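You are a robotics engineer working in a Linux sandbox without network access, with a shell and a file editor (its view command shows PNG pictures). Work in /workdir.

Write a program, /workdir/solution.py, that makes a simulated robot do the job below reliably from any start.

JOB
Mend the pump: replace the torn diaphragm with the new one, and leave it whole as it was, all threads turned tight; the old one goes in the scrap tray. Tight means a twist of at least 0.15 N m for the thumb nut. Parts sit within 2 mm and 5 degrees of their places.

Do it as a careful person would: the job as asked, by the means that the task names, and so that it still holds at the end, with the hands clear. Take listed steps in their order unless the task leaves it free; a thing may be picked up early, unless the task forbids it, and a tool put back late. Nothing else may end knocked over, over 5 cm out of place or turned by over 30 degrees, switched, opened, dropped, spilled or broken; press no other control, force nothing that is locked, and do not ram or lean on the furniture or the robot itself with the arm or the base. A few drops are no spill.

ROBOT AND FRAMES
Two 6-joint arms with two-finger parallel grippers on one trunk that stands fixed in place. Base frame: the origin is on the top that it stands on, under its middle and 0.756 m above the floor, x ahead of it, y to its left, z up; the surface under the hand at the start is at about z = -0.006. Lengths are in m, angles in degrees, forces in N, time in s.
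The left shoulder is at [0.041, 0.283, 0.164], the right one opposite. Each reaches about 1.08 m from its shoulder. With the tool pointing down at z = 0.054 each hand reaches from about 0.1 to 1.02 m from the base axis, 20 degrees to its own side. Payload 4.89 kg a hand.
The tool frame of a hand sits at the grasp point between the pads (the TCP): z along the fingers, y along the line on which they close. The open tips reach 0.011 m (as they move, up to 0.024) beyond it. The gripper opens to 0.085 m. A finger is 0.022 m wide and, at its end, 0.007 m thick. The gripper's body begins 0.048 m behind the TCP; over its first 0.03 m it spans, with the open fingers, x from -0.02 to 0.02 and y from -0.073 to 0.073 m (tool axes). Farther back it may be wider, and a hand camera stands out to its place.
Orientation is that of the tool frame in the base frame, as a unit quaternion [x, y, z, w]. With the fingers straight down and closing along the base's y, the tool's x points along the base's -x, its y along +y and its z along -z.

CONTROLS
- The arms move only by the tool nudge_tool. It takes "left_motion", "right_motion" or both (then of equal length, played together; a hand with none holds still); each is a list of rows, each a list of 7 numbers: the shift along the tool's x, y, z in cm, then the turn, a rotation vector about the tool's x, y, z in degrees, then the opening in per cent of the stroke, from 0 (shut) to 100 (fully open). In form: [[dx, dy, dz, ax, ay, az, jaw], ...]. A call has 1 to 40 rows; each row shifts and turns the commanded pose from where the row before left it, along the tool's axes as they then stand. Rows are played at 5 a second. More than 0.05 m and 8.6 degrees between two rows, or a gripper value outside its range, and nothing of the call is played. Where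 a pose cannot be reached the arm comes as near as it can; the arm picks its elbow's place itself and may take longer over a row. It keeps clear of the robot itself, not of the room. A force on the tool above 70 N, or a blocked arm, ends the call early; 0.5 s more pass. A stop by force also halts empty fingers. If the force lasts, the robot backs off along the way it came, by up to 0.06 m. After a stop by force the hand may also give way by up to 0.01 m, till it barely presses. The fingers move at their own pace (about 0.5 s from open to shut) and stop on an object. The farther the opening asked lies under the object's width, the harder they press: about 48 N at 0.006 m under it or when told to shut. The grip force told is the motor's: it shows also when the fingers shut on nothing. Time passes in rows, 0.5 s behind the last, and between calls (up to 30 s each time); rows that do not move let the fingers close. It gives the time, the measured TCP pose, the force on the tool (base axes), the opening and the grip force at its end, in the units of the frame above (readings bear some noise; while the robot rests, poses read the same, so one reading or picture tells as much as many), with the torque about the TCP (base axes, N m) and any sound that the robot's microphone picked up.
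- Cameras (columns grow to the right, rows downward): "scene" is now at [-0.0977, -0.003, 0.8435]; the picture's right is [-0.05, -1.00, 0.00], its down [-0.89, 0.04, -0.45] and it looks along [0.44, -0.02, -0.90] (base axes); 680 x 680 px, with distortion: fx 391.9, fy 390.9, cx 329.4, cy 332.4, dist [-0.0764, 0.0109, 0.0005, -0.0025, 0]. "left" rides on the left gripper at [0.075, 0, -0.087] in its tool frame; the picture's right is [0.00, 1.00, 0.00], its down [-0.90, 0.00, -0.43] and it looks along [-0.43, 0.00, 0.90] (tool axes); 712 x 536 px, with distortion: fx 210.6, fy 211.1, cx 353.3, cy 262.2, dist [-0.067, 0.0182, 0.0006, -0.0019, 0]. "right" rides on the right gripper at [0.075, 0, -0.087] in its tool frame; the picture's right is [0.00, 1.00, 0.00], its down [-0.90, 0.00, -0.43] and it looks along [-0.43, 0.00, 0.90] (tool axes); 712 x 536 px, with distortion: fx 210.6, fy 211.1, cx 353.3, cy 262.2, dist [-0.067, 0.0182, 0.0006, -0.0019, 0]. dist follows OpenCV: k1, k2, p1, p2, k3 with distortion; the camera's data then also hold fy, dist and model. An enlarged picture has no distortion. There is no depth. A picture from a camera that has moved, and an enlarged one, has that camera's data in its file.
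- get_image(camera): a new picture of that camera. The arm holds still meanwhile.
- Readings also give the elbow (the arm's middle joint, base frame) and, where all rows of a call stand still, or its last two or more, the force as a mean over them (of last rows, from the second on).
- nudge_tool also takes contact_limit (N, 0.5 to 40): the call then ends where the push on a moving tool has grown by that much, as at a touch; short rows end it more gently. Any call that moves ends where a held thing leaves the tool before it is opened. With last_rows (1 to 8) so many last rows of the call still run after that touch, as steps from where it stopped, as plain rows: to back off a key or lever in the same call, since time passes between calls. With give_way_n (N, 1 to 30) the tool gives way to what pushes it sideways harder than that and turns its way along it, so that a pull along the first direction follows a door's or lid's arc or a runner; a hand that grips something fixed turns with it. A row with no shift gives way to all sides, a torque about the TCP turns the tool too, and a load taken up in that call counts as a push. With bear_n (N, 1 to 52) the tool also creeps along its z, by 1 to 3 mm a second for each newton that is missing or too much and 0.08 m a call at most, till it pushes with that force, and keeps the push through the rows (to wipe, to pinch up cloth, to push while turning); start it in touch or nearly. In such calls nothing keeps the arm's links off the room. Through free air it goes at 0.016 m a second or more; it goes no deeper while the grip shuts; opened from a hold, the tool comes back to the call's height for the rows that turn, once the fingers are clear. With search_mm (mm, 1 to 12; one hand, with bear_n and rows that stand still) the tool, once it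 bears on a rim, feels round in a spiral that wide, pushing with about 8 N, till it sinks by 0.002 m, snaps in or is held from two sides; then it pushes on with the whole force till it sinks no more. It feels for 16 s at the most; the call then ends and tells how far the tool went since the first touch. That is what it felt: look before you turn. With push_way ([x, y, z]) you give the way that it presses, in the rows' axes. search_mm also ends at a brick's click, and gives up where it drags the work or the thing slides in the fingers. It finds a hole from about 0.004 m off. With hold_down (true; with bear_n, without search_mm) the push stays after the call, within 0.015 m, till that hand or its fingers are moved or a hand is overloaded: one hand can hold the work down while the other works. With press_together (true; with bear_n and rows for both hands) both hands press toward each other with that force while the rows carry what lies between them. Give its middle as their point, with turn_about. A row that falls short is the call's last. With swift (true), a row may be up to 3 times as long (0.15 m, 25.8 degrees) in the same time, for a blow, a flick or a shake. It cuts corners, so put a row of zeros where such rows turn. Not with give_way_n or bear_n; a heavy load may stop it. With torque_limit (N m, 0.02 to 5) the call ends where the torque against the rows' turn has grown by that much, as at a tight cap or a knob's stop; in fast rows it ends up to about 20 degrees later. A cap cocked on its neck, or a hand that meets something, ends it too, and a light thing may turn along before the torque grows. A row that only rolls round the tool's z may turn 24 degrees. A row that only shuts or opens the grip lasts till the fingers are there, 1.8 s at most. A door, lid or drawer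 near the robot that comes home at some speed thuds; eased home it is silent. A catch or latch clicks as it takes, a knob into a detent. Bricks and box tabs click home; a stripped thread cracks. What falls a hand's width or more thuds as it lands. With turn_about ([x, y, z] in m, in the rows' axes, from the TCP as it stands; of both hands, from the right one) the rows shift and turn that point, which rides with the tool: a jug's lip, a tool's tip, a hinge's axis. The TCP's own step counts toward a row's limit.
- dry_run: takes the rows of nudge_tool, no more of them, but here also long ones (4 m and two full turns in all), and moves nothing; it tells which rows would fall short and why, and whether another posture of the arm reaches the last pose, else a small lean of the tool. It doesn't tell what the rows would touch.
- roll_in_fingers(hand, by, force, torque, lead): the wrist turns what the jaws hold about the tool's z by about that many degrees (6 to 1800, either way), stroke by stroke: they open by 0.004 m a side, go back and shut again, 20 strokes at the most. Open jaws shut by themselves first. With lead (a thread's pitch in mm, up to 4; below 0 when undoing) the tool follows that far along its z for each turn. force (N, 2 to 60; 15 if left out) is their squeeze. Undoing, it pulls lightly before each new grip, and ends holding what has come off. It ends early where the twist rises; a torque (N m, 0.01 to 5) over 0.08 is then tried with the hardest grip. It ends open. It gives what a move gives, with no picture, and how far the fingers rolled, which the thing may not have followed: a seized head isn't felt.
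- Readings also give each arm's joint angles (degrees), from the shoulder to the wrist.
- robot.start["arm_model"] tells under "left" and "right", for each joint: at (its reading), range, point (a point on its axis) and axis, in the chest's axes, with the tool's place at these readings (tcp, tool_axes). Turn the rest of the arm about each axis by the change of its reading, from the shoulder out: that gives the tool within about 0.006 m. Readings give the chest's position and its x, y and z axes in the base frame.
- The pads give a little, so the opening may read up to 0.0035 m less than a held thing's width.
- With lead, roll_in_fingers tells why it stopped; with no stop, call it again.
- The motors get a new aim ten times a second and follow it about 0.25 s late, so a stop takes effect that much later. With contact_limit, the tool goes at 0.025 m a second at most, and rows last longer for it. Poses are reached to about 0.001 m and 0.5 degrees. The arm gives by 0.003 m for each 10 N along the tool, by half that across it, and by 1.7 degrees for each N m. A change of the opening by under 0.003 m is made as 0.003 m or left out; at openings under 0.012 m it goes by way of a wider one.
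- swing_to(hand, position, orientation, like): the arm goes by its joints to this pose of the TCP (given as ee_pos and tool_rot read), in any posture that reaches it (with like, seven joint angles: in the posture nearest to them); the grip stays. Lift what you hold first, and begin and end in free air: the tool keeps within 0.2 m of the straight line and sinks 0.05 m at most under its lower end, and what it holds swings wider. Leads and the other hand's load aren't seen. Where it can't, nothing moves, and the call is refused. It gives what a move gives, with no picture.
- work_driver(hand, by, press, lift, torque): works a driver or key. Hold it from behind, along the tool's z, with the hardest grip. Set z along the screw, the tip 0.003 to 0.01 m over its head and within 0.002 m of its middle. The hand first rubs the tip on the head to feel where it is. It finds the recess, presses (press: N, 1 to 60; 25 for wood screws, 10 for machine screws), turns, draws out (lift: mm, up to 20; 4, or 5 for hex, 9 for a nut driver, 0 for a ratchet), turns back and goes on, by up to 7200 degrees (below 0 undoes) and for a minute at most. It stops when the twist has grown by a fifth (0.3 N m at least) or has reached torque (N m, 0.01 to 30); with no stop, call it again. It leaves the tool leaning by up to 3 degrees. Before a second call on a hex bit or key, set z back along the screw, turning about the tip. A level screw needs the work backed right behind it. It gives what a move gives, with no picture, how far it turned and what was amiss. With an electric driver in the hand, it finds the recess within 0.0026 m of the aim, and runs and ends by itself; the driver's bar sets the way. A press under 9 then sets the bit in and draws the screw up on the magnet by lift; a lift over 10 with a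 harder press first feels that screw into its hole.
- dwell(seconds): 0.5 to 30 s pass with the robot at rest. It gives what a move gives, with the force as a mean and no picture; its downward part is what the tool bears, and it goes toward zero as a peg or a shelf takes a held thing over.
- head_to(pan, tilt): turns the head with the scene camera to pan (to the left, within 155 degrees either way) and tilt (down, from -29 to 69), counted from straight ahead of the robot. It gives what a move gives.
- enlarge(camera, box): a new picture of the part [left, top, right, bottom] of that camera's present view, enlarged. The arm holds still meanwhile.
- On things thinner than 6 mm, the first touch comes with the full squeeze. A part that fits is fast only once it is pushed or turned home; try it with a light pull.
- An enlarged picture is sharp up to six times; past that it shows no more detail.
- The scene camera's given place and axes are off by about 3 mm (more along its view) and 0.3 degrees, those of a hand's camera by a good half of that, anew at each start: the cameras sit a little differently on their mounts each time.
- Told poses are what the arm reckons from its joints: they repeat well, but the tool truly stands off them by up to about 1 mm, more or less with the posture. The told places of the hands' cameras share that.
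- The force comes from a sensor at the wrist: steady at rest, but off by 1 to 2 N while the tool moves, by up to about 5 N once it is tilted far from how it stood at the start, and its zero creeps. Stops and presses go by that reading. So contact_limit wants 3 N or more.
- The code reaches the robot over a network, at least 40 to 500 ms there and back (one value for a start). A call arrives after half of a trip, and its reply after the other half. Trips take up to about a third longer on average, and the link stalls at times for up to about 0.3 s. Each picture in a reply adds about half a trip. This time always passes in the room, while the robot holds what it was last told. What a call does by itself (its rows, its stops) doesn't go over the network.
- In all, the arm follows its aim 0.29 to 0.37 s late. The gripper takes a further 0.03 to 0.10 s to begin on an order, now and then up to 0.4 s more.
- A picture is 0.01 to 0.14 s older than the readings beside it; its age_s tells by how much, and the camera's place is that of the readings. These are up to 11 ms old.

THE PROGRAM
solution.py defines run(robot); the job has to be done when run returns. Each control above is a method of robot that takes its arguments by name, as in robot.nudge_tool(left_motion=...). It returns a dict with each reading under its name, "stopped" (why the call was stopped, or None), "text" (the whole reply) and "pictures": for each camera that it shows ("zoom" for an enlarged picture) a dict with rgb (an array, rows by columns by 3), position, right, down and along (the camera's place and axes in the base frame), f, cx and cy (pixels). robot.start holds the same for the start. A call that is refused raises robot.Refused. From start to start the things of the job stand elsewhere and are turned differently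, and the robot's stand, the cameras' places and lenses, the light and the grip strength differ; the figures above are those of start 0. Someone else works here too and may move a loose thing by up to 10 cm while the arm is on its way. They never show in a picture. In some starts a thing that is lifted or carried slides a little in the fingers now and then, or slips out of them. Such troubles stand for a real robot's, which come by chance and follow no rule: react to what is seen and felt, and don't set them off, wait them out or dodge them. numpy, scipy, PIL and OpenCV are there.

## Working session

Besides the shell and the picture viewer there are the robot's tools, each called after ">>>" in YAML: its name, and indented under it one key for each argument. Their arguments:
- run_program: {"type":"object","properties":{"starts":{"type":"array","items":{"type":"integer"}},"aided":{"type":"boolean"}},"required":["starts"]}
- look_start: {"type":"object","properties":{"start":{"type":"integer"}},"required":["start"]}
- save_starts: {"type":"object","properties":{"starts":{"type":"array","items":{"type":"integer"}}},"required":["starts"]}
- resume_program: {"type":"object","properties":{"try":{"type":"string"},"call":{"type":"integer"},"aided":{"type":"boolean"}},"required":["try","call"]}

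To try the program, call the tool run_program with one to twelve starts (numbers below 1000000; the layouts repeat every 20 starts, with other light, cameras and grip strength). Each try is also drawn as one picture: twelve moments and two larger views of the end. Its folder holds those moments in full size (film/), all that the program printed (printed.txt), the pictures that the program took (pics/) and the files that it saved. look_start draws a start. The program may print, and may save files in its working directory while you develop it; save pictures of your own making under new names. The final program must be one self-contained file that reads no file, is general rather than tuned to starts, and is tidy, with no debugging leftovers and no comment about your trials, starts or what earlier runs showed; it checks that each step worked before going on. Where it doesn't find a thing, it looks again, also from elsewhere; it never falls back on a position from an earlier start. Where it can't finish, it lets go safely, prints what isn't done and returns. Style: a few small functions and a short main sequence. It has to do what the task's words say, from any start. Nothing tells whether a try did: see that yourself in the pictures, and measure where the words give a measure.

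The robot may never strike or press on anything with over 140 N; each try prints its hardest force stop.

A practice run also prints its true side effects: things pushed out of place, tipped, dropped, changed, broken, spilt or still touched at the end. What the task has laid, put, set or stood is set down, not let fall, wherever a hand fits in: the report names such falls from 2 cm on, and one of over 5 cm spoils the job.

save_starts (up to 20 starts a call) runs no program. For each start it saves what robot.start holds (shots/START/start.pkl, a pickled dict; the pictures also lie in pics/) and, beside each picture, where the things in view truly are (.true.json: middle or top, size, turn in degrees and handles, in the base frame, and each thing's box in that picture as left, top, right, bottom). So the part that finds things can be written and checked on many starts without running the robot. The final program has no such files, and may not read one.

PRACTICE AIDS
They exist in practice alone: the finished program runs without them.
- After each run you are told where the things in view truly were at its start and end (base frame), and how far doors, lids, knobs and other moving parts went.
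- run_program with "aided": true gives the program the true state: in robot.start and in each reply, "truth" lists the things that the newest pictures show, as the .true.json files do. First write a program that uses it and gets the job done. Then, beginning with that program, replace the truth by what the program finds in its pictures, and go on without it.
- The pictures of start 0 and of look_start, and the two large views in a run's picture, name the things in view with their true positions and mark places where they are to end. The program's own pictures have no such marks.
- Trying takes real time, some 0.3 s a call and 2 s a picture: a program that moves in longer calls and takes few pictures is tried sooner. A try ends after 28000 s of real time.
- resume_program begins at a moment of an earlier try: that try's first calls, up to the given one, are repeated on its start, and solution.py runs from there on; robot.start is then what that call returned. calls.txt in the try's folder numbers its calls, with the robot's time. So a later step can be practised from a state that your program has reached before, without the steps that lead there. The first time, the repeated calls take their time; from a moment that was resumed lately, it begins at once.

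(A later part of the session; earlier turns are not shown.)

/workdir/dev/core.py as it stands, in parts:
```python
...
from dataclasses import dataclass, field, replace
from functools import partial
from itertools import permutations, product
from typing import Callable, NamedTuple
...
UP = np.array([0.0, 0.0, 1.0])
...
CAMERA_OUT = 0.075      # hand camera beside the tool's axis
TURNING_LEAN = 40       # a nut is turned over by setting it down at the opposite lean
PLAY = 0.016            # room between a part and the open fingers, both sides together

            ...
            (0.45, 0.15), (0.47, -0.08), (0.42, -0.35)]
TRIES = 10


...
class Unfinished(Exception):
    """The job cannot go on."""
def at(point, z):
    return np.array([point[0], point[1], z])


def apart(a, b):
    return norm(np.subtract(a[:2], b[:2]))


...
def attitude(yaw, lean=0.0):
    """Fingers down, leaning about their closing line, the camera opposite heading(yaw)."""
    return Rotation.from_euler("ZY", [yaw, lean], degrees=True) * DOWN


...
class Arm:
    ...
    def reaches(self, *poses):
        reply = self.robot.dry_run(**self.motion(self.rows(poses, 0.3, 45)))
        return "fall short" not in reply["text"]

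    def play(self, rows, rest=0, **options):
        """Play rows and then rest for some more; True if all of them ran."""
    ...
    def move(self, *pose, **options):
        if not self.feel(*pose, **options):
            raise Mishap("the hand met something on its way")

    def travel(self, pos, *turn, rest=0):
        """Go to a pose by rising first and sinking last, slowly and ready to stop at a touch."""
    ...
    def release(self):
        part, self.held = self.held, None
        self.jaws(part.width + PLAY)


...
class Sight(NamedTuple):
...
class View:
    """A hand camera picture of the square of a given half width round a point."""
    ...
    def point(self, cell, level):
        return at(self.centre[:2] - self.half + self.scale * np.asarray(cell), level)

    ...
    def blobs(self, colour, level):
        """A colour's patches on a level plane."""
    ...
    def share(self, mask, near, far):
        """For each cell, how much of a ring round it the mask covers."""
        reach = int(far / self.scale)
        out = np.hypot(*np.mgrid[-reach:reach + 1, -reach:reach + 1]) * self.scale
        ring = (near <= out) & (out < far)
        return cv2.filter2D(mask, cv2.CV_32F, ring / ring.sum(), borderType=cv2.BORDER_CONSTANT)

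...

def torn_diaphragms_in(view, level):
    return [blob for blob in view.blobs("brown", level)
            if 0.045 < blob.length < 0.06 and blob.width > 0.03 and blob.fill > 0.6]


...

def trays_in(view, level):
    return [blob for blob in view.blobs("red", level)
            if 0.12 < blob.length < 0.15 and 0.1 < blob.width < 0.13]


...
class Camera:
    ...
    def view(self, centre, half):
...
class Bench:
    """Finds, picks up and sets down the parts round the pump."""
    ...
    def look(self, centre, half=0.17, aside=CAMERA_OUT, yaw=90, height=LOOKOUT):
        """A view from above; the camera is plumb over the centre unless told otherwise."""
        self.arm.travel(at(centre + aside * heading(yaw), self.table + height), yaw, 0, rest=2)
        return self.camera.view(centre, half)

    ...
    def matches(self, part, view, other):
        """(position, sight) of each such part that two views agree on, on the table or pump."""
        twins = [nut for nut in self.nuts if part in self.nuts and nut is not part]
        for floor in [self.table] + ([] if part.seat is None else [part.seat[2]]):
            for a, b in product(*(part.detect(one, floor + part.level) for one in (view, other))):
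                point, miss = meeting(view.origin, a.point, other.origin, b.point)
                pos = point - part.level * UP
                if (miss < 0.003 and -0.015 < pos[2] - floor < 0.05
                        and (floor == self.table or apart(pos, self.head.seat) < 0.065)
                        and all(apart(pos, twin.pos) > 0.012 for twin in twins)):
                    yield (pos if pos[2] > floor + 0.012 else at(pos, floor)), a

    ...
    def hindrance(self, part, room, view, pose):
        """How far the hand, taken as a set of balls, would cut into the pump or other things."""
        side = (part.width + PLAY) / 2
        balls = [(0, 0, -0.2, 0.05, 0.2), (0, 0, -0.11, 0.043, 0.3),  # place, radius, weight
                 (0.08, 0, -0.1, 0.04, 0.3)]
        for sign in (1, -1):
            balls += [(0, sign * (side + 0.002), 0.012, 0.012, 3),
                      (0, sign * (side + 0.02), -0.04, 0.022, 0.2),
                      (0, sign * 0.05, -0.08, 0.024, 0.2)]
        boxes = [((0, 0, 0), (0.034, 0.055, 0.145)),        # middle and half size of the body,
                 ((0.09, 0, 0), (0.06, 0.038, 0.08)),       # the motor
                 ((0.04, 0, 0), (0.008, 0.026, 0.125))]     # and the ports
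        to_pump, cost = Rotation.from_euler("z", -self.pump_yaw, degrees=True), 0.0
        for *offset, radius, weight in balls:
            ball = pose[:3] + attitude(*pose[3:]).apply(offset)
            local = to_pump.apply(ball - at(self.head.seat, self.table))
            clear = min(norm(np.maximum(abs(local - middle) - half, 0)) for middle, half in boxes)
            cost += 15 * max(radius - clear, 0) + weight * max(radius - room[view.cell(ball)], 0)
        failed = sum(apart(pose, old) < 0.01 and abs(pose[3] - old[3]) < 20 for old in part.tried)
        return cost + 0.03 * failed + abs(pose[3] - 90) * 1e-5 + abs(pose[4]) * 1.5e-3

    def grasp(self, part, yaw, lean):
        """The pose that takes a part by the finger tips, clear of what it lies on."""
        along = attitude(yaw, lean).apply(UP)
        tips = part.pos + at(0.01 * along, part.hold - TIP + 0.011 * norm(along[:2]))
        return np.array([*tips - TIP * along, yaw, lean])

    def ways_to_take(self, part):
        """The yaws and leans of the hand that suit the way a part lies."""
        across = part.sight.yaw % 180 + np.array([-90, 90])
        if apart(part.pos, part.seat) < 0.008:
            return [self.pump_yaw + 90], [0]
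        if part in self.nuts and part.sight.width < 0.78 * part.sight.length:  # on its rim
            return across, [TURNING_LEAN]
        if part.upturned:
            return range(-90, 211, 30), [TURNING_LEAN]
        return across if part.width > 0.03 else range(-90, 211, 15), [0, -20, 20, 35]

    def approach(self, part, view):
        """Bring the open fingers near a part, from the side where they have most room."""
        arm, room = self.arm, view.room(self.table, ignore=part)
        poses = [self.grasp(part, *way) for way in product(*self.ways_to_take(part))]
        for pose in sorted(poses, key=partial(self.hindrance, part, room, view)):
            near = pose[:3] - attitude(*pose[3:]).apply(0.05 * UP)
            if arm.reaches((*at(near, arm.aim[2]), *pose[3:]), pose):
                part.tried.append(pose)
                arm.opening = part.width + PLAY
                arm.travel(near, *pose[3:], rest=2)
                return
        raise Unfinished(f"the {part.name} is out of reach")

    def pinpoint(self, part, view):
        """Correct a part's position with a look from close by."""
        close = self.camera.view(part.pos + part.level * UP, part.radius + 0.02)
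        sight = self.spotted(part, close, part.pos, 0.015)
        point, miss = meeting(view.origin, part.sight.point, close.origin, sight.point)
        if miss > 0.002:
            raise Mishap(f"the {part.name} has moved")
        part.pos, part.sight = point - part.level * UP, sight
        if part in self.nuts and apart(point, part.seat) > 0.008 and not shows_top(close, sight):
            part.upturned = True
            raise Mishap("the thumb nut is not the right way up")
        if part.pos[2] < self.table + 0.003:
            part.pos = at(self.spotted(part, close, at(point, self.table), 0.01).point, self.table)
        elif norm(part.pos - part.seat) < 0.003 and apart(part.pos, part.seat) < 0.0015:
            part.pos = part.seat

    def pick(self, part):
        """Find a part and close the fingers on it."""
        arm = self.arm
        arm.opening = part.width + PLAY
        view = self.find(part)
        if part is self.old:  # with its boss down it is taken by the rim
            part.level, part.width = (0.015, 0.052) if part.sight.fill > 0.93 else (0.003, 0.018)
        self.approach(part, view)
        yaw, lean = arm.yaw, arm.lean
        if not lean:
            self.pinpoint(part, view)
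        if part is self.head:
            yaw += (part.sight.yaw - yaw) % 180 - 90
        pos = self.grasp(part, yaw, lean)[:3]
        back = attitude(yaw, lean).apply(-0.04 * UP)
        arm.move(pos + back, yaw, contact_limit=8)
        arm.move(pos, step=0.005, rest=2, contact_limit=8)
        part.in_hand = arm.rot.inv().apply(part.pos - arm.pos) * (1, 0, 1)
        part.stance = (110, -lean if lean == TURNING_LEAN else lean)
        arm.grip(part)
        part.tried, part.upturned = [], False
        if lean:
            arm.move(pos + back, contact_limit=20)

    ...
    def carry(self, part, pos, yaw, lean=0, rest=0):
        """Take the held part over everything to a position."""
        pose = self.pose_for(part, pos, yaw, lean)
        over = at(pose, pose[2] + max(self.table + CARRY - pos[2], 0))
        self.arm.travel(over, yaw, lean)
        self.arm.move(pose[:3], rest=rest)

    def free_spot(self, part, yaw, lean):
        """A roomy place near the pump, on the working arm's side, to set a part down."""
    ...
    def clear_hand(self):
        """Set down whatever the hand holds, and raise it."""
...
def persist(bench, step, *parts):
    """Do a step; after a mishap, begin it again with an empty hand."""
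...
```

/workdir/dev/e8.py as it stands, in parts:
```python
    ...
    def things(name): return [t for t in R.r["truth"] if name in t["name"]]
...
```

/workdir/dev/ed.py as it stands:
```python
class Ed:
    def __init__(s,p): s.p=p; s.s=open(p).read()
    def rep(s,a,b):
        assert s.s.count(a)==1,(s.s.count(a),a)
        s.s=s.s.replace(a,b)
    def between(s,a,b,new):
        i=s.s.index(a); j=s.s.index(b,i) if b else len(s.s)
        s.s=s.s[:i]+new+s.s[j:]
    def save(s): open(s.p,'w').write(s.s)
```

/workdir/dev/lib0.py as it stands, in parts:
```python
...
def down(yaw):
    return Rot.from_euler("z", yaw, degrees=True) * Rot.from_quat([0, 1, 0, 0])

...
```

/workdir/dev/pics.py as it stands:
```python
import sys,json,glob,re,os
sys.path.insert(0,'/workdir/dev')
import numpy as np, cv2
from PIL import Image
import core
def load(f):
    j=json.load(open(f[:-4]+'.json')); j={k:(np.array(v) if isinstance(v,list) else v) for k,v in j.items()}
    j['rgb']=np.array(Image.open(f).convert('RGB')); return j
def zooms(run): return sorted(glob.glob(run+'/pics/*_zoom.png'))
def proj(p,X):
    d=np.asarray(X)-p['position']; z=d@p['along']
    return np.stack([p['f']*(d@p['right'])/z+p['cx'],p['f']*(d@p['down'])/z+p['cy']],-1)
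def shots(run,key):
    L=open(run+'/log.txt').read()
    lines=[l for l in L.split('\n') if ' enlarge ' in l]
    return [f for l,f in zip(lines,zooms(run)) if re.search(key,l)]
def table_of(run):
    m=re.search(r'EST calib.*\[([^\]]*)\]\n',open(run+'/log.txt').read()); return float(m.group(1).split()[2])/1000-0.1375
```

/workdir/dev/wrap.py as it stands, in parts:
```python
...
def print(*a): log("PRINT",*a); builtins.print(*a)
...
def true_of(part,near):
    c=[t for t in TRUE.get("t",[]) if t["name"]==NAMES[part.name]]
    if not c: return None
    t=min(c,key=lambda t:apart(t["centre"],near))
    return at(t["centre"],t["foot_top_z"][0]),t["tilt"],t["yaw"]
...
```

```bash
cd /workdir && python3 - <<'E'
import sys; sys.path.insert(0,'dev')
from ed import Ed
e=Ed('dev/core.py')
e.rep("TURNING_LEAN = 40       # a nut is turned over by setting it down at the opposite lean\n","")
e.rep('''TRIES = 10
''','''# To turn a fallen part over: the hand's lean as it takes it, its yaw and lean as it sets it down.
NUT_TURN, DISC_TURN = (40, 110, -40), (-45, -70, 75)
TRIES = 12
''')
e.between('''def torn_diaphragms_in''','''def trays_in''','''def torn_diaphragms_in(view, level, colour="brown"):
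    return [blob for blob in view.blobs(colour, level)
            if 0.045 < blob.length < 0.06 and blob.width > 0.036 and blob.fill > 0.6]


def new_diaphragms_in(view, level):
    """With its boss up, the black disc is known by its round edge even beside other dark things."""
    mask, radii = view.mask("black", level), np.arange(0.022, 0.03, 0.0005)
    rings = np.array([view.share(mask, radius, radius + 0.003) for radius in radii])
    edge = (rings[:-6] - rings[6:]) * (view.share(mask, 0, 0.014) < 0.8)
    best, row, column = np.unravel_index(edge.argmax(), edge.shape)
    if edge.max() > 0.45:
        return [Sight(view.point((column, row), level), 0, *[2 * radii[best + 6]] * 2, 0.85)]
    return [disc for disc in torn_diaphragms_in(view, level, "black") if disc.fill > 0.95]


''')
e.between('''    def ways_to_take''','''    def pinpoint''','''    def ways_to_take(self, part):
        """(yaw, lean, yaw, lean) of the hand to take a part as it lies, and to set it down."""
        if apart(part.pos, part.seat) < 0.008 and not part.upturned:
            return [(self.pump_yaw + 90, 0, 90, 0)]
        narrow = part.sight.width < 0.85 * part.sight.length
        yaws = np.arange(-90, 211, 15)
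        if narrow or part is self.head:
            yaws = part.sight.yaw % 180 + np.array([-90, 90])
        if part in self.nuts and narrow and part.stance == NUT_TURN[1:]:  # go on the same way
            return [(yaws[1], *NUT_TURN)]
        if part in self.nuts and (narrow or part.upturned):
            return [(yaw, *NUT_TURN) for yaw in yaws]
        if part is self.new and part.upturned:
            return [(yaw, *DISC_TURN) for yaw in yaws]
        return [(yaw, lean, 110, lean) for yaw in yaws for lean in (0, -20, 20, -35, 35)]

    def approach(self, part, view):
        """Bring the open fingers near a part, from the side where they have most room."""
        arm, room = self.arm, view.room(self.table, ignore=part)
        ways = [(self.grasp(part, *way[:2]), way[2:]) for way in self.ways_to_take(part)]
        for pose, stance in sorted(ways, key=lambda way: self.hindrance(part, room, view, way[0])):
            near = pose[:3] - attitude(*pose[3:]).apply(0.05 * UP)
            if arm.reaches((*at(near, arm.aim[2]), *pose[3:]), pose):
                part.tried, part.stance = [*part.tried, pose], stance
                arm.opening = part.width + PLAY
                arm.travel(near, *pose[3:], rest=2)
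                return
        raise Unfinished(f"the {part.name} is out of reach")

''')
e.rep('''        if part is self.old:  # with its boss down it is taken by the rim
            part.level, part.width = (0.015, 0.052) if part.sight.fill > 0.93 else (0.003, 0.018)
''','''        if part in (self.old, self.new):  # with its boss down it is taken by the rim
            part.upturned = part.sight.fill > 0.93
            part.pos[2] += part.level
            part.level, part.width = (0.016, 0.052) if part.upturned else (0.003, 0.018)
            part.pos[2] = max(part.pos[2] - part.level, self.table)
''')
e.rep('''        part.stance = (110, -lean if lean == TURNING_LEAN else lean)
''','')
e.rep("cost + 0.03 * failed","cost + 0.1 * failed")
e.rep("from functools import partial\n","")
e.save()
E
cat > dev/t_flip.py <<'E'
def main(robot):
    b=Bench(robot); a=b.arm
    persist(b,park_left_arm); persist(b,survey)
    n=b.new; spot=b.free_spot(n,90,0)
    for k in range(5):
        try: persist(b,take,n)
        except Unfinished as e: print(e); break
        b.carry(n,spot+0.16*UP,90)
        a.held=None; a.opening=0.034; a.move(a.aim+(0.02,0,0),130,step=0.012); a.play([],rest=8); n.pos=spot.copy()
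        print("lies",true_of(n,spot)[1])
    b.clear_hand()
E
cat dev/core.py dev/wrap.py dev/t_flip.py > solution.py; python3 -c "import solution"; grep -n TURNING_LEAN dev/core.py
```

```text
(no output)
```

>>> run_program:
  starts: [141,144,146]
  aided: true

```text
start 141: the program ran to its end; ended at 329 s after 180 calls; force stops 0; side effects: none; picture: runs/021_start141/film.png
truly, at the start (base frame, m): new diaphragm middle [0.222, 0.043, 0.008], turned -175.0 degrees; valve plate middle [0.251, -0.108, 0.098], turned -94.0 degrees; head cover middle [0.26, -0.108, 0.119], turned -94.0 degrees; thumb nut middle [0.254, -0.07, 0.135], turned -94.0 degrees; thumb nut middle [0.248, -0.145, 0.135], turned -94.0 degrees; scrap top [0.322, -0.368, 0.003], turned -119.0 degrees; leaflet middle [0.446, 0.216, 0.132], turned -88.0 degrees; scrap tray middle [0.322, -0.368, 0.011], turned -119.0 degrees
truly, at the end (base frame, m): new diaphragm middle [0.502, -0.287, 0.008], turned -120.0 degrees; valve plate middle [0.251, -0.108, 0.098], turned -94.0 degrees; head cover middle [0.26, -0.108, 0.119], turned -94.0 degrees; thumb nut middle [0.254, -0.07, 0.135], turned -94.0 degrees; thumb nut middle [0.248, -0.145, 0.135], turned -94.0 degrees; scrap top [0.322, -0.368, 0.003], turned -119.0 degrees; scrap tray middle [0.322, -0.368, 0.011], turned -119.0 degrees
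lies 0
lies 0
lies 0
Trying again: the fingers did not close on the new diaphragm.
lies 0
lies 0

start 144: the program ran to its end; ended at 330 s after 144 calls; force stops 0; side effects: none; picture: runs/021_start144/film.png
truly, at the start (base frame, m): new diaphragm middle [0.368, 0.155, 0.007], turned 153.0 degrees; valve plate middle [0.223, 0.03, 0.098], turned -96.0 degrees; head cover middle [0.233, 0.029, 0.119], turned -96.0 degrees; thumb nut middle [0.227, 0.068, 0.135], turned -96.0 degrees; thumb nut middle [0.219, -0.008, 0.135], turned -96.0 degrees; scrap top [0.323, -0.151, 0.003], turned -58.0 degrees; leaflet middle [0.579, 0.188, 0.131], turned -101.0 degrees; scrap tray middle [0.323, -0.151, 0.011], turned -58.0 degrees
truly, at the end (base frame, m): new diaphragm middle [0.503, -0.149, 0.007], turned 123.0 degrees; valve plate middle [0.223, 0.03, 0.098], turned -96.0 degrees; head cover middle [0.233, 0.029, 0.119], turned -96.0 degrees; thumb nut middle [0.227, 0.068, 0.135], turned -96.0 degrees; thumb nut middle [0.219, -0.008, 0.135], turned -96.0 degrees; scrap top [0.323, -0.151, 0.003], turned -58.0 degrees; scrap tray middle [0.323, -0.151, 0.011], turned -58.0 degrees; leaflet middle [0.579, 0.188, 0.131], turned -101.0 degrees
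lies 0
lies 0
Trying again: the new diaphragm is not where it was expected.
lies 0
lies 0
lies 0

start 146: the program ran to its end; ended at 295 s after 147 calls; force stops 0; side effects: none; picture: runs/021_start146/film.png
truly, at the start (base frame, m): new diaphragm middle [0.278, 0.201, -0.001], turned -82.0 degrees; valve plate middle [0.224, 0.016, 0.089], turned -97.0 degrees; head cover middle [0.234, 0.015, 0.11], turned -97.0 degrees; thumb nut middle [0.229, 0.054, 0.127], turned -97.0 degrees; thumb nut middle [0.22, -0.022, 0.127], turned -97.0 degrees; scrap top [0.35, -0.218, -0.006], turned -129.0 degrees; leaflet middle [0.501, 0.322, 0.123], turned -82.0 degrees; scrap tray middle [0.35, -0.218, 0.003], turned -129.0 degrees
truly, at the end (base frame, m): new diaphragm middle [0.189, -0.148, -0.001], turned -79.0 degrees; valve plate middle [0.224, 0.016, 0.089], turned -97.0 degrees; head cover middle [0.234, 0.015, 0.11], turned -97.0 degrees; thumb nut middle [0.229, 0.054, 0.127], turned -97.0 degrees; thumb nut middle [0.22, -0.022, 0.127], turned -97.0 degrees; scrap top [0.35, -0.218, -0.006], turned -129.0 degrees; scrap tray middle [0.35, -0.218, 0.003], turned -129.0 degrees
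lies 0
lies 0
lies 0
lies 0
lies 0
```

```bash
cd /workdir && cat > dev/t_flip.py <<'E'
def main(robot):
    b=Bench(robot); a=b.arm
    persist(b,park_left_arm); persist(b,survey)
    n=b.new; persist(b,put_aside,n)
    w=Bench.ways_to_take
    for k in range(3):
        try:
            Bench.ways_to_take=lambda s,p:[(y,*DISC_TURN) for y in range(-90,211,15)]
            persist(b,Bench.pick,n); Bench.ways_to_take=w
            if k:
                spot=b.free_spot(n,-70,75); b.carry(n,spot+(0.05+0.03*k)*UP,-70,88); a.release(); n.pos=spot.copy()
            persist(b,Bench.clear_hand); b.look(n.pos)
            print("lies",true_of(n,n.pos)[1])
            persist(b,put_aside,n)
        except Unfinished as e: print(e); break
    b.clear_hand()
E
cat dev/core.py dev/wrap.py dev/t_flip.py > solution.py; python3 -c "import solution"
```

```text
(no output)
```

>>> run_program:
  starts: [141,144,146]
  aided: true

```text
start 141: the program ran to its end; ended at 362 s after 195 calls; force stops 0; side effects: none; picture: runs/022_start141/film.png
truly, at the start (base frame, m): new diaphragm middle [0.222, 0.043, 0.008], turned -175.0 degrees; valve plate middle [0.251, -0.108, 0.098], turned -94.0 degrees; head cover middle [0.26, -0.108, 0.119], turned -94.0 degrees; thumb nut middle [0.254, -0.07, 0.135], turned -94.0 degrees; thumb nut middle [0.248, -0.145, 0.135], turned -94.0 degrees; scrap top [0.322, -0.368, 0.003], turned -119.0 degrees; leaflet middle [0.446, 0.216, 0.132], turned -88.0 degrees; scrap tray middle [0.322, -0.368, 0.011], turned -119.0 degrees
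truly, at the end (base frame, m): new diaphragm middle [0.513, -0.333, 0.008], turned 122.0 degrees; valve plate middle [0.251, -0.108, 0.098], turned -94.0 degrees; head cover middle [0.26, -0.108, 0.119], turned -94.0 degrees; thumb nut middle [0.254, -0.07, 0.135], turned -94.0 degrees; thumb nut middle [0.248, -0.145, 0.135], turned -94.0 degrees; scrap top [0.322, -0.368, 0.003], turned -119.0 degrees; scrap tray middle [0.322, -0.368, 0.011], turned -119.0 degrees
lies 180
Trying again: the new diaphragm had to be taken aslant.
the new diaphragm was not found

start 144: the program ran to its end; ended at 674 s after 276 calls; force stops 0; side effects: none; picture: runs/022_start144/film.png
truly, at the start (base frame, m): new diaphragm middle [0.368, 0.155, 0.007], turned 153.0 degrees; valve plate middle [0.223, 0.03, 0.098], turned -96.0 degrees; head cover middle [0.233, 0.029, 0.119], turned -96.0 degrees; thumb nut middle [0.227, 0.068, 0.135], turned -96.0 degrees; thumb nut middle [0.219, -0.008, 0.135], turned -96.0 degrees; scrap top [0.323, -0.151, 0.003], turned -58.0 degrees; leaflet middle [0.579, 0.188, 0.131], turned -101.0 degrees; scrap tray middle [0.323, -0.151, 0.011], turned -58.0 degrees
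truly, at the end (base frame, m): new diaphragm middle [0.43, -0.3, 0.007], turned 40.0 degrees; valve plate middle [0.223, 0.03, 0.098], turned -96.0 degrees; head cover middle [0.233, 0.029, 0.119], turned -96.0 degrees; thumb nut middle [0.227, 0.068, 0.135], turned -96.0 degrees; thumb nut middle [0.219, -0.008, 0.135], turned -96.0 degrees; scrap top [0.323, -0.151, 0.003], turned -58.0 degrees; scrap tray middle [0.323, -0.151, 0.011], turned -58.0 degrees
lies 180
Trying again: the new diaphragm had to be taken aslant.
lies 0
lies 0

start 146: the program ran to its end; ended at 418 s after 215 calls; force stops 0; side effects: none; picture: runs/022_start146/film.png
truly, at the start (base frame, m): new diaphragm middle [0.278, 0.201, -0.001], turned -82.0 degrees; valve plate middle [0.224, 0.016, 0.089], turned -97.0 degrees; head cover middle [0.234, 0.015, 0.11], turned -97.0 degrees; thumb nut middle [0.229, 0.054, 0.127], turned -97.0 degrees; thumb nut middle [0.22, -0.022, 0.127], turned -97.0 degrees; scrap top [0.35, -0.218, -0.006], turned -129.0 degrees; leaflet middle [0.501, 0.322, 0.123], turned -82.0 degrees; scrap tray middle [0.35, -0.218, 0.003], turned -129.0 degrees
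truly, at the end (base frame, m): new diaphragm middle [0.545, -0.193, -0.001], turned 116.0 degrees; valve plate middle [0.224, 0.016, 0.089], turned -97.0 degrees; head cover middle [0.234, 0.015, 0.11], turned -97.0 degrees; thumb nut middle [0.229, 0.054, 0.127], turned -97.0 degrees; thumb nut middle [0.22, -0.022, 0.127], turned -97.0 degrees; scrap top [0.35, -0.218, -0.006], turned -129.0 degrees; scrap tray middle [0.35, -0.218, 0.003], turned -129.0 degrees
Trying again: a pose is out of reach.
Trying again: the hand met something on its way.
lies 180
Trying again: the new diaphragm had to be taken aslant.
the new diaphragm was not found
```

```bash
cd /workdir && for s in 141 146; do echo == $s; grep -E "grip>jaws|^EST (find|free_spot) new|PRINT|lay>sink|blocked|^END new|out of reach" runs/022_start$s/log.txt | grep -v dry_run | sed 's/  */ /g'| cut -c1-200 | tail -n +6; done; grep -B2 "met something" runs/022_start146/log.txt | cut -c1-250; cat > /tmp/a.py <<'E'
import sys; sys.path.insert(0,'dev')
from pics import *
for run,c in(('runs/022_start141',(0.513,-0.333)),('runs/022_start146',(0.545,-0.193))):
  t=table_of(run)
  for f in zooms(run)[-24:]:
    p=load(f)
    if core.apart(p['position'],c)>0.13: continue
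    v=core.View(p,np.zeros(6),core.at(c,t),0.17)
    print(f,[(np.round(b.point,3),round(b.length,4),round(b.width,4),round(b.fill,2)) for b in core.new_diaphragms_in(v,t+0.016)])
E
python3 /tmp/a.py
```

```text
== 141
EST find new diaphragm [ 503.9 -286.4 -1.1] err [ 0.9 -0.4 -0.1] (0, -134.0) [ 0. 51. 51. 85.]
109 195.7 pick>grip>jaws [ 510.8 -293.9 30.4] [135. -45.2 -0.1] F [-0.8 0.5 -0.3] Tz -0.02 gap 18.0 
EST free_spot new diaphragm [ 516.1 -332.6 -1.1] err None None [ 0. 51. 51. 85.]
118 224.7 clear_hand>lay>sink [ 527.6 -363.5 28.5] [-70.4 74.7 -0.5] F [-1. -0.1 -1.2] Tz -0.12 gap 18.0 in [-18. 0.1 30.9] 120 stopped in row 8 CONTACT 
PRINT lies 180
EST free_spot new diaphragm [ 411.1 -242.6 -1.1] err None None [ 0. 51. 51. 85.]
EST find new diaphragm [ 523.4 -359.4 -1.1] err [ 1.4 -0.4 -0.1] (180, 43.0) [90. 52.7 52.7 99. ]
138 264.4 put_aside>pick>grip>jaws [ 516.3 -367.3 30.5] [ 45.4 -44.9 -0.2] F [-0.7 -1.4 1.1] Tz 0.06 gap 51.6 
PRINT Trying again: the new diaphragm had to be taken aslant.
EST free_spot new diaphragm [ 501.1 -302.6 -1.1] err None None [90. 52.7 52.7 99. ]
147 293.1 clear_hand>lay>sink [ 512.7 -333.9 28.6] [-69.9 75.1 -0.1] F [-0.4 0.9 6. ] Tz 0.04 gap 51.6 in [-18.5 -0.3 30.2] 59 stopped in row 8 CONTACT 
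EST free_spot new diaphragm [ 471.1 -212.6 -1.1] err None None [90. 52.7 52.7 99. ]
PRINT the new diaphragm was not found
END new diaphragm [0.513, -0.333, 0.008] 122.0 0
== 146
EST find new diaphragm [ 191.7 -148.8 -10.2] err [ 0.7 0.2 -0.2] (0, -88.0) [ 0. 51. 51. 85.]
89 171.5 pick>approach>travel [ 153.5 -126.5 182. ] [-29.7 -45.3 -0.2] F [-0.3 1.3 2.6] Tz -0.16 gap 33.7 {'right hand out of reach, approached as far as the arm can': "row 17 (row 17: the arm would m
PRINT Trying again: a pose is out of reach.
EST find new diaphragm [ 191.7 -148.8 -10.2] err [ 0.7 0.2 -0.2] (0, -88.0) [ 0. 50. 50. 85.]
PRINT Trying again: the hand met something on its way.
EST find new diaphragm [ 191.7 -148.8 -10.2] err [ 0.7 0.2 -0.2] (0, -88.0) [ 0. 51. 51. 85.]
122 232.5 pick>grip>jaws [ 201.8 -146.3 21.8] [-164.8 -45.1 0. ] F [ 1.7 -1.6 -1.7] Tz -0.21 gap 17.7 
EST free_spot new diaphragm [ 549.4 -163.8 -10.2] err None None [ 0. 51. 51. 85.]
134 264.4 clear_hand>lay>sink [ 561.4 -196.3 18.9] [-69.8 74.8 0.2] F [ 1. 2.4 -1.4] Tz 0.36 gap 17.7 in [-22. -0.6 33. ] 120 stopped in row 8 CONTACT 
PRINT lies 180
EST free_spot new diaphragm [ 189.4 -148.8 -10.2] err None None [ 0. 51. 51. 85.]
EST find new diaphragm [ 556.5 -191.7 -10.2] err [ 0.5 -0.7 -0.2] (180, 25.0) [90. 53.3 52.7 99. ]
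154 308.1 put_aside>pick>grip>jaws [ 548.4 -196.1 21.2] [ 30.3 -44.9 -0.3] F [-1. 2.7 2.1] Tz -0.23 gap 51.7 
PRINT Trying again: the new diaphragm had to be taken aslant.
EST free_spot new diaphragm [ 534.4 -163.8 -10.2] err None None [90. 53.3 52.7 99. ]
165 338.9 clear_hand>lay>sink [ 546.2 -194.5 19.6] [-70. 74.8 0. ] F [-0.3 1.6 1.2] Tz 0.25 gap 51.7 in [-18.4 -0. 29.8] 59 stopped in row 8 CONTACT 
EST free_spot new diaphragm [ 189.4 -148.8 -10.2] err None None [90. 53.3 52.7 99. ]
PRINT the new diaphragm was not found
END new diaphragm [0.545, -0.193, -0.001] 116.0 0
101 187.8 pick>approach>travel [ 169.5 -109.8  309.4] [-60.2 -44.9   0.1] F [-0.3 -0.8  1.8] Tz -0.05 gap 33.7   
102 198.2 pick>approach>travel [ 169.3 -110.    80.6] [-60.3 -44.8   0.3] F [-1.  -0.5  1.6] Tz -0.04 gap 33.7  stopped in row 31 CONTACT 
PRINT Trying again: the hand met something on its way.
runs/022_start141/pics/156_zoom.png [(array([ 0.525, -0.359,  0.015]), 0.0512, 0.0512, 0.99)]
runs/022_start141/pics/158_zoom.png [(array([ 0.525, -0.359,  0.015]), 0.0516, 0.051, 0.99)]
runs/022_start141/pics/185_zoom.png [(array([ 0.515, -0.332,  0.015]), np.float64(0.05), np.float64(0.05), 0.85)]
runs/022_start141/pics/187_zoom.png [(array([ 0.515, -0.335,  0.015]), np.float64(0.05), np.float64(0.05), 0.85)]
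runs/022_start141/pics/189_zoom.png [(array([ 0.515, -0.33 ,  0.015]), np.float64(0.05), np.float64(0.05), 0.85)]
runs/022_start141/pics/221_zoom.png [(array([ 0.512, -0.334,  0.015]), np.float64(0.05), np.float64(0.05), 0.85)]
runs/022_start141/pics/226_zoom.png [(array([ 0.512, -0.331,  0.015]), np.float64(0.05), np.float64(0.05), 0.85)]
runs/022_start146/pics/177_zoom.png [(array([ 0.555, -0.193,  0.006]), 0.0521, 0.0513, 0.99)]
runs/022_start146/pics/205_zoom.png [(array([ 0.543, -0.192,  0.006]), np.float64(0.05), np.float64(0.05), 0.85)]
runs/022_start146/pics/208_zoom.png [(array([ 0.544, -0.195,  0.006]), np.float64(0.05), np.float64(0.05), 0.85)]
runs/022_start146/pics/210_zoom.png [(array([ 0.543, -0.19 ,  0.006]), np.float64(0.05), np.float64(0.05), 0.85)]
runs/022_start146/pics/240_zoom.png [(array([ 0.542, -0.192,  0.006]), np.float64(0.05), np.float64(0.05), 0.85)]
```

```bash
cd /workdir && python3 - <<'E'
import sys; sys.path.insert(0,'dev')
from ed import Ed
e=Ed('dev/core.py')
e.rep("            part.pos[2] += part.level\n","")
e.rep("            part.pos[2] = max(part.pos[2] - part.level, self.table)\n","")
e.rep("-0.015 < pos[2] - floor","-0.025 < pos[2] - floor")
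e.rep("pos[2] > floor + 0.012","pos[2] > floor + 0.025")
e.save()
E
cp dev/core.py dev/core_v4.py; cp dev/core.py solution.py; python3 -c "import solution"; awk 'length>100{print FILENAME": "FNR": "length}' solution.py; wc -l solution.py
```

```text
solution.py: 295: 101
solution.py: 374: 101
solution.py: 465: 101
solution.py: 669: 101
solution.py: 675: 106
826 solution.py
```

>>> run_program:
  starts: [210,211,212,213,214,215,216,217,218,219]

```text
start 210: the program ran to its end; ended at 1201 s after 254 calls; force stops 0; side effects: none; picture: runs/023_start210/film.png
truly, at the start (base frame, m): new diaphragm middle [0.077, 0.079, 0.002], turned -45.0 degrees; valve plate middle [0.199, 0.052, 0.092], turned -84.0 degrees; head cover middle [0.209, 0.053, 0.113], turned -84.0 degrees; thumb nut middle [0.195, 0.089, 0.13], turned -84.0 degrees; thumb nut middle [0.203, 0.014, 0.13], turned -84.0 degrees; scrap top [0.36, -0.084, -0.003], turned -82.0 degrees; leaflet middle [0.408, 0.406, 0.126], turned -100.0 degrees; scrap tray middle [0.36, -0.084, 0.006], turned -82.0 degrees
truly, at the end (base frame, m): valve plate middle [0.199, 0.052, 0.092], turned -84.0 degrees; head cover middle [0.208, 0.053, 0.113], turned -84.0 degrees; thumb nut middle [0.195, 0.089, 0.13], turned -3.0 degrees; thumb nut middle [0.203, 0.014, 0.13], turned 6.0 degrees; torn diaphragm middle [0.361, -0.084, 0.006], turned -90.0 degrees; scrap top [0.36, -0.084, -0.003], turned -82.0 degrees; scrap tray middle [0.36, -0.084, 0.006], turned -82.0 degrees
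The pump is mended and both nuts are tight.

start 211: the program ran to its end; ended at 1152 s after 258 calls; force stops 0; side effects: none; picture: runs/023_start211/film.png
truly, at the start (base frame, m): new diaphragm middle [0.122, 0.092, 0.001], turned 0.0 degrees; valve plate middle [0.226, 0.074, 0.091], turned -87.0 degrees; head cover middle [0.235, 0.074, 0.112], turned -87.0 degrees; thumb nut middle [0.224, 0.112, 0.129], turned -87.0 degrees; thumb nut middle [0.228, 0.036, 0.129], turned -87.0 degrees; scrap top [0.234, -0.172, -0.004], turned -66.0 degrees; leaflet middle [0.434, 0.411, 0.125], turned -89.0 degrees
truly, at the end (base frame, m): valve plate middle [0.226, 0.074, 0.091], turned -87.0 degrees; head cover middle [0.236, 0.074, 0.112], turned -87.0 degrees; thumb nut middle [0.224, 0.112, 0.129], turned -10.0 degrees; thumb nut middle [0.228, 0.036, 0.129], turned -64.0 degrees; torn diaphragm middle [0.235, -0.171, 0.005], turned -90.0 degrees; scrap top [0.234, -0.172, -0.004], turned -66.0 degrees; scrap tray middle [0.234, -0.172, 0.005], turned -66.0 degrees
The pump is mended and both nuts are tight.

start 212: the program ran to its end; ended at 1275 s after 324 calls; force stops 0; side effects: none; picture: runs/023_start212/film.png
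truly, at the start (base frame, m): new diaphragm middle [0.132, 0.143, 0.003], turned 120.0 degrees; valve plate middle [0.189, 0.002, 0.093], turned -92.0 degrees; head cover middle [0.198, 0.001, 0.114], turned -92.0 degrees; thumb nut middle [0.19, 0.04, 0.13], turned -92.0 degrees; thumb nut middle [0.187, -0.036, 0.13], turned -92.0 degrees; scrap top [0.165, -0.215, -0.002], turned -92.0 degrees; leaflet middle [0.436, 0.144, 0.126], turned -82.0 degrees
truly, at the end (base frame, m): new diaphragm middle [0.189, 0.001, 0.086], turned 149.0 degrees; valve plate middle [0.189, 0.002, 0.093], turned -93.0 degrees; head cover middle [0.198, 0.001, 0.114], turned -93.0 degrees; thumb nut middle [0.19, 0.04, 0.13], turned -117.0 degrees; thumb nut middle [0.187, -0.036, 0.13], turned -59.0 degrees; torn diaphragm middle [0.174, -0.201, 0.007], turned -117.0 degrees; scrap top [0.165, -0.215, -0.002], turned -92.0 degrees; scrap tray middle [0.165, -0.215, 0.006], turned -92.0 degrees; leaflet middle [0.438, 0.145, 0.126], turned -81.0 degrees
Trying again: the thumb nut has slipped out of the fingers.
Trying again: the hand met something on its way.
Trying again: the hand met something on its way.
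Trying again: the hand met something on its way.
The pump is mended and both nuts are tight.

start 213: the program ran to its end; ended at 1236 s after 297 calls; force stops 0; side effects: none; picture: runs/023_start213/film.png
truly, at the start (base frame, m): new diaphragm middle [0.293, 0.207, 0.008], turned -70.0 degrees; valve plate middle [0.269, -0.027, 0.098], turned -95.0 degrees; head cover middle [0.279, -0.028, 0.119], turned -95.0 degrees; thumb nut middle [0.272, 0.011, 0.136], turned -95.0 degrees; thumb nut middle [0.266, -0.065, 0.136], turned -95.0 degrees; scrap top [0.396, -0.213, 0.003], turned -111.0 degrees; leaflet middle [0.585, 0.165, 0.132], turned -107.0 degrees; scrap tray middle [0.396, -0.213, 0.012], turned -111.0 degrees
truly, at the end (base frame, m): new diaphragm middle [0.269, -0.028, 0.091], turned -75.0 degrees; valve plate middle [0.27, -0.027, 0.098], turned -94.0 degrees; head cover middle [0.279, -0.028, 0.119], turned -94.0 degrees; thumb nut middle [0.272, 0.011, 0.136], turned -18.0 degrees; thumb nut middle [0.266, -0.065, 0.136], turned -11.0 degrees; torn diaphragm middle [0.396, -0.213, 0.012], turned -90.0 degrees; scrap top [0.396, -0.213, 0.003], turned -111.0 degrees; scrap tray middle [0.396, -0.213, 0.012], turned -111.0 degrees
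Trying again: the thumb nut is not where it was expected.
Trying again: the thumb nut had to be taken aslant.
The pump is mended and both nuts are tight.

start 214: the program ran to its end; ended at 1172 s after 268 calls; force stops 0; side effects: none; picture: runs/023_start214/film.png
truly, at the start (base frame, m): new diaphragm middle [0.159, -0.105, 0.005], turned 59.0 degrees; valve plate middle [0.18, 0.024, 0.095], turned -89.0 degrees; head cover middle [0.189, 0.024, 0.116], turned -89.0 degrees; thumb nut middle [0.179, 0.062, 0.133], turned -89.0 degrees; thumb nut middle [0.181, -0.014, 0.133], turned -89.0 degrees; scrap top [0.322, -0.126, 0.0], turned -56.0 degrees; leaflet middle [0.386, 0.374, 0.129], turned -105.0 degrees; scrap tray middle [0.322, -0.126, 0.009], turned -56.0 degrees
truly, at the end (base frame, m): valve plate middle [0.18, 0.024, 0.095], turned -89.0 degrees; head cover middle [0.189, 0.024, 0.116], turned -89.0 degrees; thumb nut middle [0.179, 0.062, 0.133], turned 1.0 degrees; thumb nut middle [0.181, -0.014, 0.133], turned -18.0 degrees; torn diaphragm middle [0.323, -0.126, 0.009], turned -90.0 degrees; scrap top [0.322, -0.126, 0.0], turned -56.0 degrees; scrap tray middle [0.322, -0.126, 0.009], turned -56.0 degrees
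Trying again: the head has slipped out of the fingers.
The pump is mended and both nuts are tight.

start 215: the program ran to its end; ended at 1132 s after 260 calls; force stops 0; side effects: none; picture: runs/023_start215/film.png
truly, at the start (base frame, m): new diaphragm middle [0.121, 0.058, 0.0], turned 142.0 degrees; valve plate middle [0.242, 0.037, 0.09], turned -90.0 degrees; head cover middle [0.252, 0.037, 0.111], turned -90.0 degrees; thumb nut middle [0.243, 0.075, 0.128], turned -90.0 degrees; thumb nut middle [0.242, -0.001, 0.128], turned -90.0 degrees; scrap top [0.353, -0.181, -0.005], turned -88.0 degrees; leaflet middle [0.5, 0.343, 0.124], turned -103.0 degrees; scrap tray middle [0.353, -0.181, 0.004], turned -88.0 degrees
truly, at the end (base frame, m): valve plate middle [0.242, 0.038, 0.09], turned -91.0 degrees; head cover middle [0.252, 0.038, 0.111], turned -91.0 degrees; thumb nut middle [0.243, 0.075, 0.128], turned -14.0 degrees; thumb nut middle [0.242, -0.001, 0.128], turned -11.0 degrees; torn diaphragm middle [0.354, -0.182, 0.004], turned -90.0 degrees; scrap top [0.353, -0.181, -0.005], turned -88.0 degrees; scrap tray middle [0.353, -0.181, 0.004], turned -88.0 degrees
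The pump is mended and both nuts are tight.

start 216: the program ran to its end; ended at 1207 s after 266 calls; force stops 0; side effects: none; picture: runs/023_start216/film.png
truly, at the start (base frame, m): new diaphragm middle [0.337, 0.174, 0.004], turned -88.0 degrees; valve plate middle [0.238, 0.085, 0.095], turned -88.0 degrees; head cover middle [0.248, 0.085, 0.116], turned -88.0 degrees; thumb nut middle [0.237, 0.123, 0.132], turned -88.0 degrees; thumb nut middle [0.24, 0.047, 0.132], turned -88.0 degrees; scrap top [0.404, -0.101, 0.0], turned -101.0 degrees; leaflet middle [0.559, 0.333, 0.128], turned -81.0 degrees; scrap tray middle [0.404, -0.101, 0.008], turned -101.0 degrees
truly, at the end (base frame, m): new diaphragm middle [0.238, 0.084, 0.087], turned 95.0 degrees; valve plate middle [0.238, 0.085, 0.095], turned -87.0 degrees; head cover middle [0.248, 0.086, 0.116], turned -87.0 degrees; thumb nut middle [0.237, 0.123, 0.132], turned -13.0 degrees; thumb nut middle [0.24, 0.047, 0.132], turned -36.0 degrees; torn diaphragm middle [0.404, -0.101, 0.008], turned -89.0 degrees; scrap top [0.404, -0.101, 0.0], turned -101.0 degrees; scrap tray middle [0.404, -0.101, 0.008], turned -101.0 degrees
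The pump is mended and both nuts are tight.

start 217: the program ran to its end; ended at 1207 s after 261 calls; force stops 0; side effects: none; picture: runs/023_start217/film.png
truly, at the start (base frame, m): new diaphragm middle [0.126, 0.258, 0.005], turned 110.0 degrees; valve plate middle [0.233, 0.034, 0.095], turned -87.0 degrees; head cover middle [0.242, 0.035, 0.116], turned -87.0 degrees; thumb nut middle [0.231, 0.072, 0.132], turned -87.0 degrees; thumb nut middle [0.235, -0.004, 0.132], turned -87.0 degrees; scrap top [0.188, -0.18, 0.0], turned -103.0 degrees; leaflet middle [0.428, 0.366, 0.128], turned -79.0 degrees
truly, at the end (base frame, m): new diaphragm middle [0.233, 0.035, 0.088], turned 108.0 degrees; valve plate middle [0.233, 0.034, 0.095], turned -87.0 degrees; head cover middle [0.243, 0.035, 0.116], turned -87.0 degrees; thumb nut middle [0.231, 0.072, 0.132], turned -6.0 degrees; thumb nut middle [0.235, -0.004, 0.132], turned -14.0 degrees; torn diaphragm middle [0.188, -0.181, 0.009], turned -90.0 degrees; scrap top [0.188, -0.18, 0.0], turned -103.0 degrees; scrap tray middle [0.188, -0.18, 0.008], turned -103.0 degrees
The pump is mended and both nuts are tight.

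start 218: the program ran to its end; ended at 1152 s after 253 calls; force stops 0; side effects: none; picture: runs/023_start218/film.png
truly, at the start (base frame, m): new diaphragm middle [0.245, 0.252, 0.006], turned 48.0 degrees; valve plate middle [0.181, 0.033, 0.097], turned -90.0 degrees; head cover middle [0.19, 0.033, 0.118], turned -90.0 degrees; thumb nut middle [0.181, 0.071, 0.134], turned -90.0 degrees; thumb nut middle [0.18, -0.005, 0.134], turned -90.0 degrees; scrap top [0.315, -0.118, 0.002], turned -119.0 degrees; leaflet middle [0.467, 0.318, 0.13], turned -79.0 degrees; scrap tray middle [0.315, -0.118, 0.01], turned -119.0 degrees
truly, at the end (base frame, m): new diaphragm middle [0.18, 0.032, 0.089], turned 49.0 degrees; valve plate middle [0.181, 0.033, 0.097], turned -90.0 degrees; head cover middle [0.191, 0.033, 0.118], turned -90.0 degrees; thumb nut middle [0.181, 0.071, 0.134], turned -2.0 degrees; thumb nut middle [0.18, -0.005, 0.134], turned -7.0 degrees; torn diaphragm middle [0.315, -0.118, 0.01], turned -90.0 degrees; scrap top [0.315, -0.118, 0.002], turned -119.0 degrees; scrap tray middle [0.315, -0.118, 0.01], turned -119.0 degrees
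The pump is mended and both nuts are tight.

start 219: the program ran to its end; ended at 1195 s after 271 calls; force stops 0; side effects: none; picture: runs/023_start219/film.png
truly, at the start (base frame, m): new diaphragm middle [0.262, 0.229, 0.0], turned -177.0 degrees; valve plate middle [0.254, 0.042, 0.09], turned -91.0 degrees; head cover middle [0.263, 0.042, 0.111], turned -91.0 degrees; thumb nut middle [0.254, 0.08, 0.127], turned -91.0 degrees; thumb nut middle [0.253, 0.004, 0.127], turned -91.0 degrees; scrap top [0.313, -0.114, -0.005], turned -80.0 degrees; leaflet middle [0.566, 0.375, 0.124], turned -100.0 degrees; scrap tray middle [0.313, -0.114, 0.003], turned -80.0 degrees
truly, at the end (base frame, m): new diaphragm middle [0.253, 0.042, 0.083], turned -178.0 degrees; valve plate middle [0.254, 0.042, 0.09], turned -91.0 degrees; head cover middle [0.263, 0.042, 0.111], turned -91.0 degrees; thumb nut middle [0.254, 0.08, 0.127], turned -15.0 degrees; thumb nut middle [0.253, 0.004, 0.127], turned 16.0 degrees; torn diaphragm middle [0.314, -0.114, 0.004], turned -90.0 degrees; scrap top [0.313, -0.114, -0.005], turned -80.0 degrees; scrap tray middle [0.313, -0.114, 0.003], turned -80.0 degrees
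Trying again: the fingers did not close on the new diaphragm.
The pump is mended and both nuts are tight.
```

```bash
cd /workdir && ls runs/023_start212 runs/023_start212/film; grep -n -i -E "stop|left the tool" runs/023_start212/calls.txt | cut -c1-200 | head -40; grep -n -i -B3 -A3 "left the tool" runs/023_start214/calls.txt | cut -c1-200; sed -n 100,104p runs/023_start212/calls.txt
```

```text
runs/023_start212:
calls.txt
film
film.png
pics
printed.txt
solution.py

runs/023_start212/film:
00_0s.png
01_25s.png
02_50s.png
03_84s.png
04_105s.png
05_299s.png
06_402s.png
07_583s.png
08_690s.png
09_863s.png
10_1070s.png
11_1275s.png
100 532.6 s dry_run
101 535.5 s nudge_tool
102 535.6 s enlarge
103 537.2 s nudge_tool
104 537.3 s enlarge
```

View /workdir/runs/023_start212/film.png

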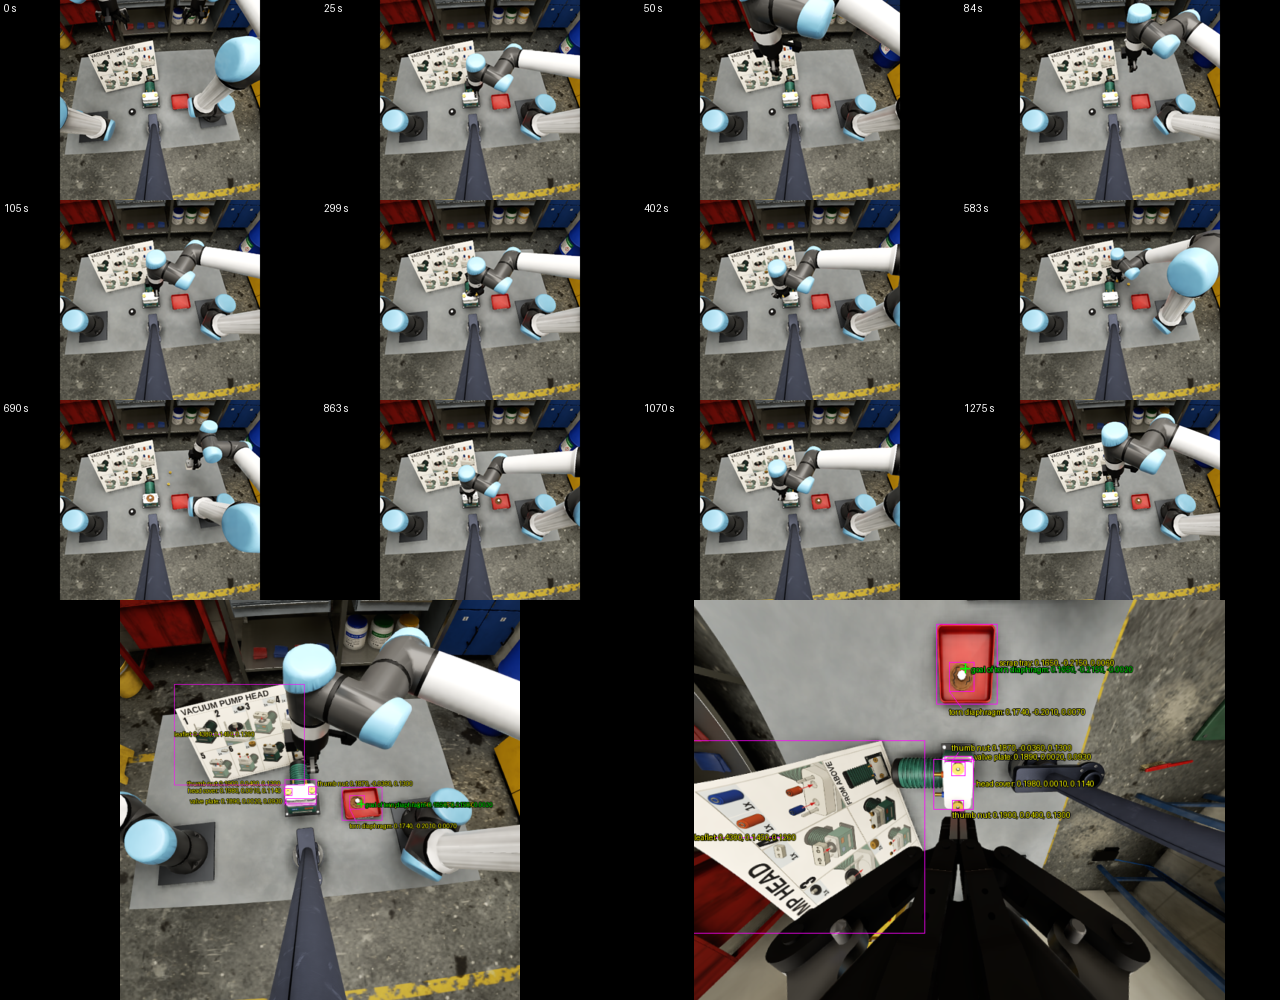

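```bash
cd /workdir && cat dev/core.py dev/wrap.py > solution.py
```

```text
(no output)
```

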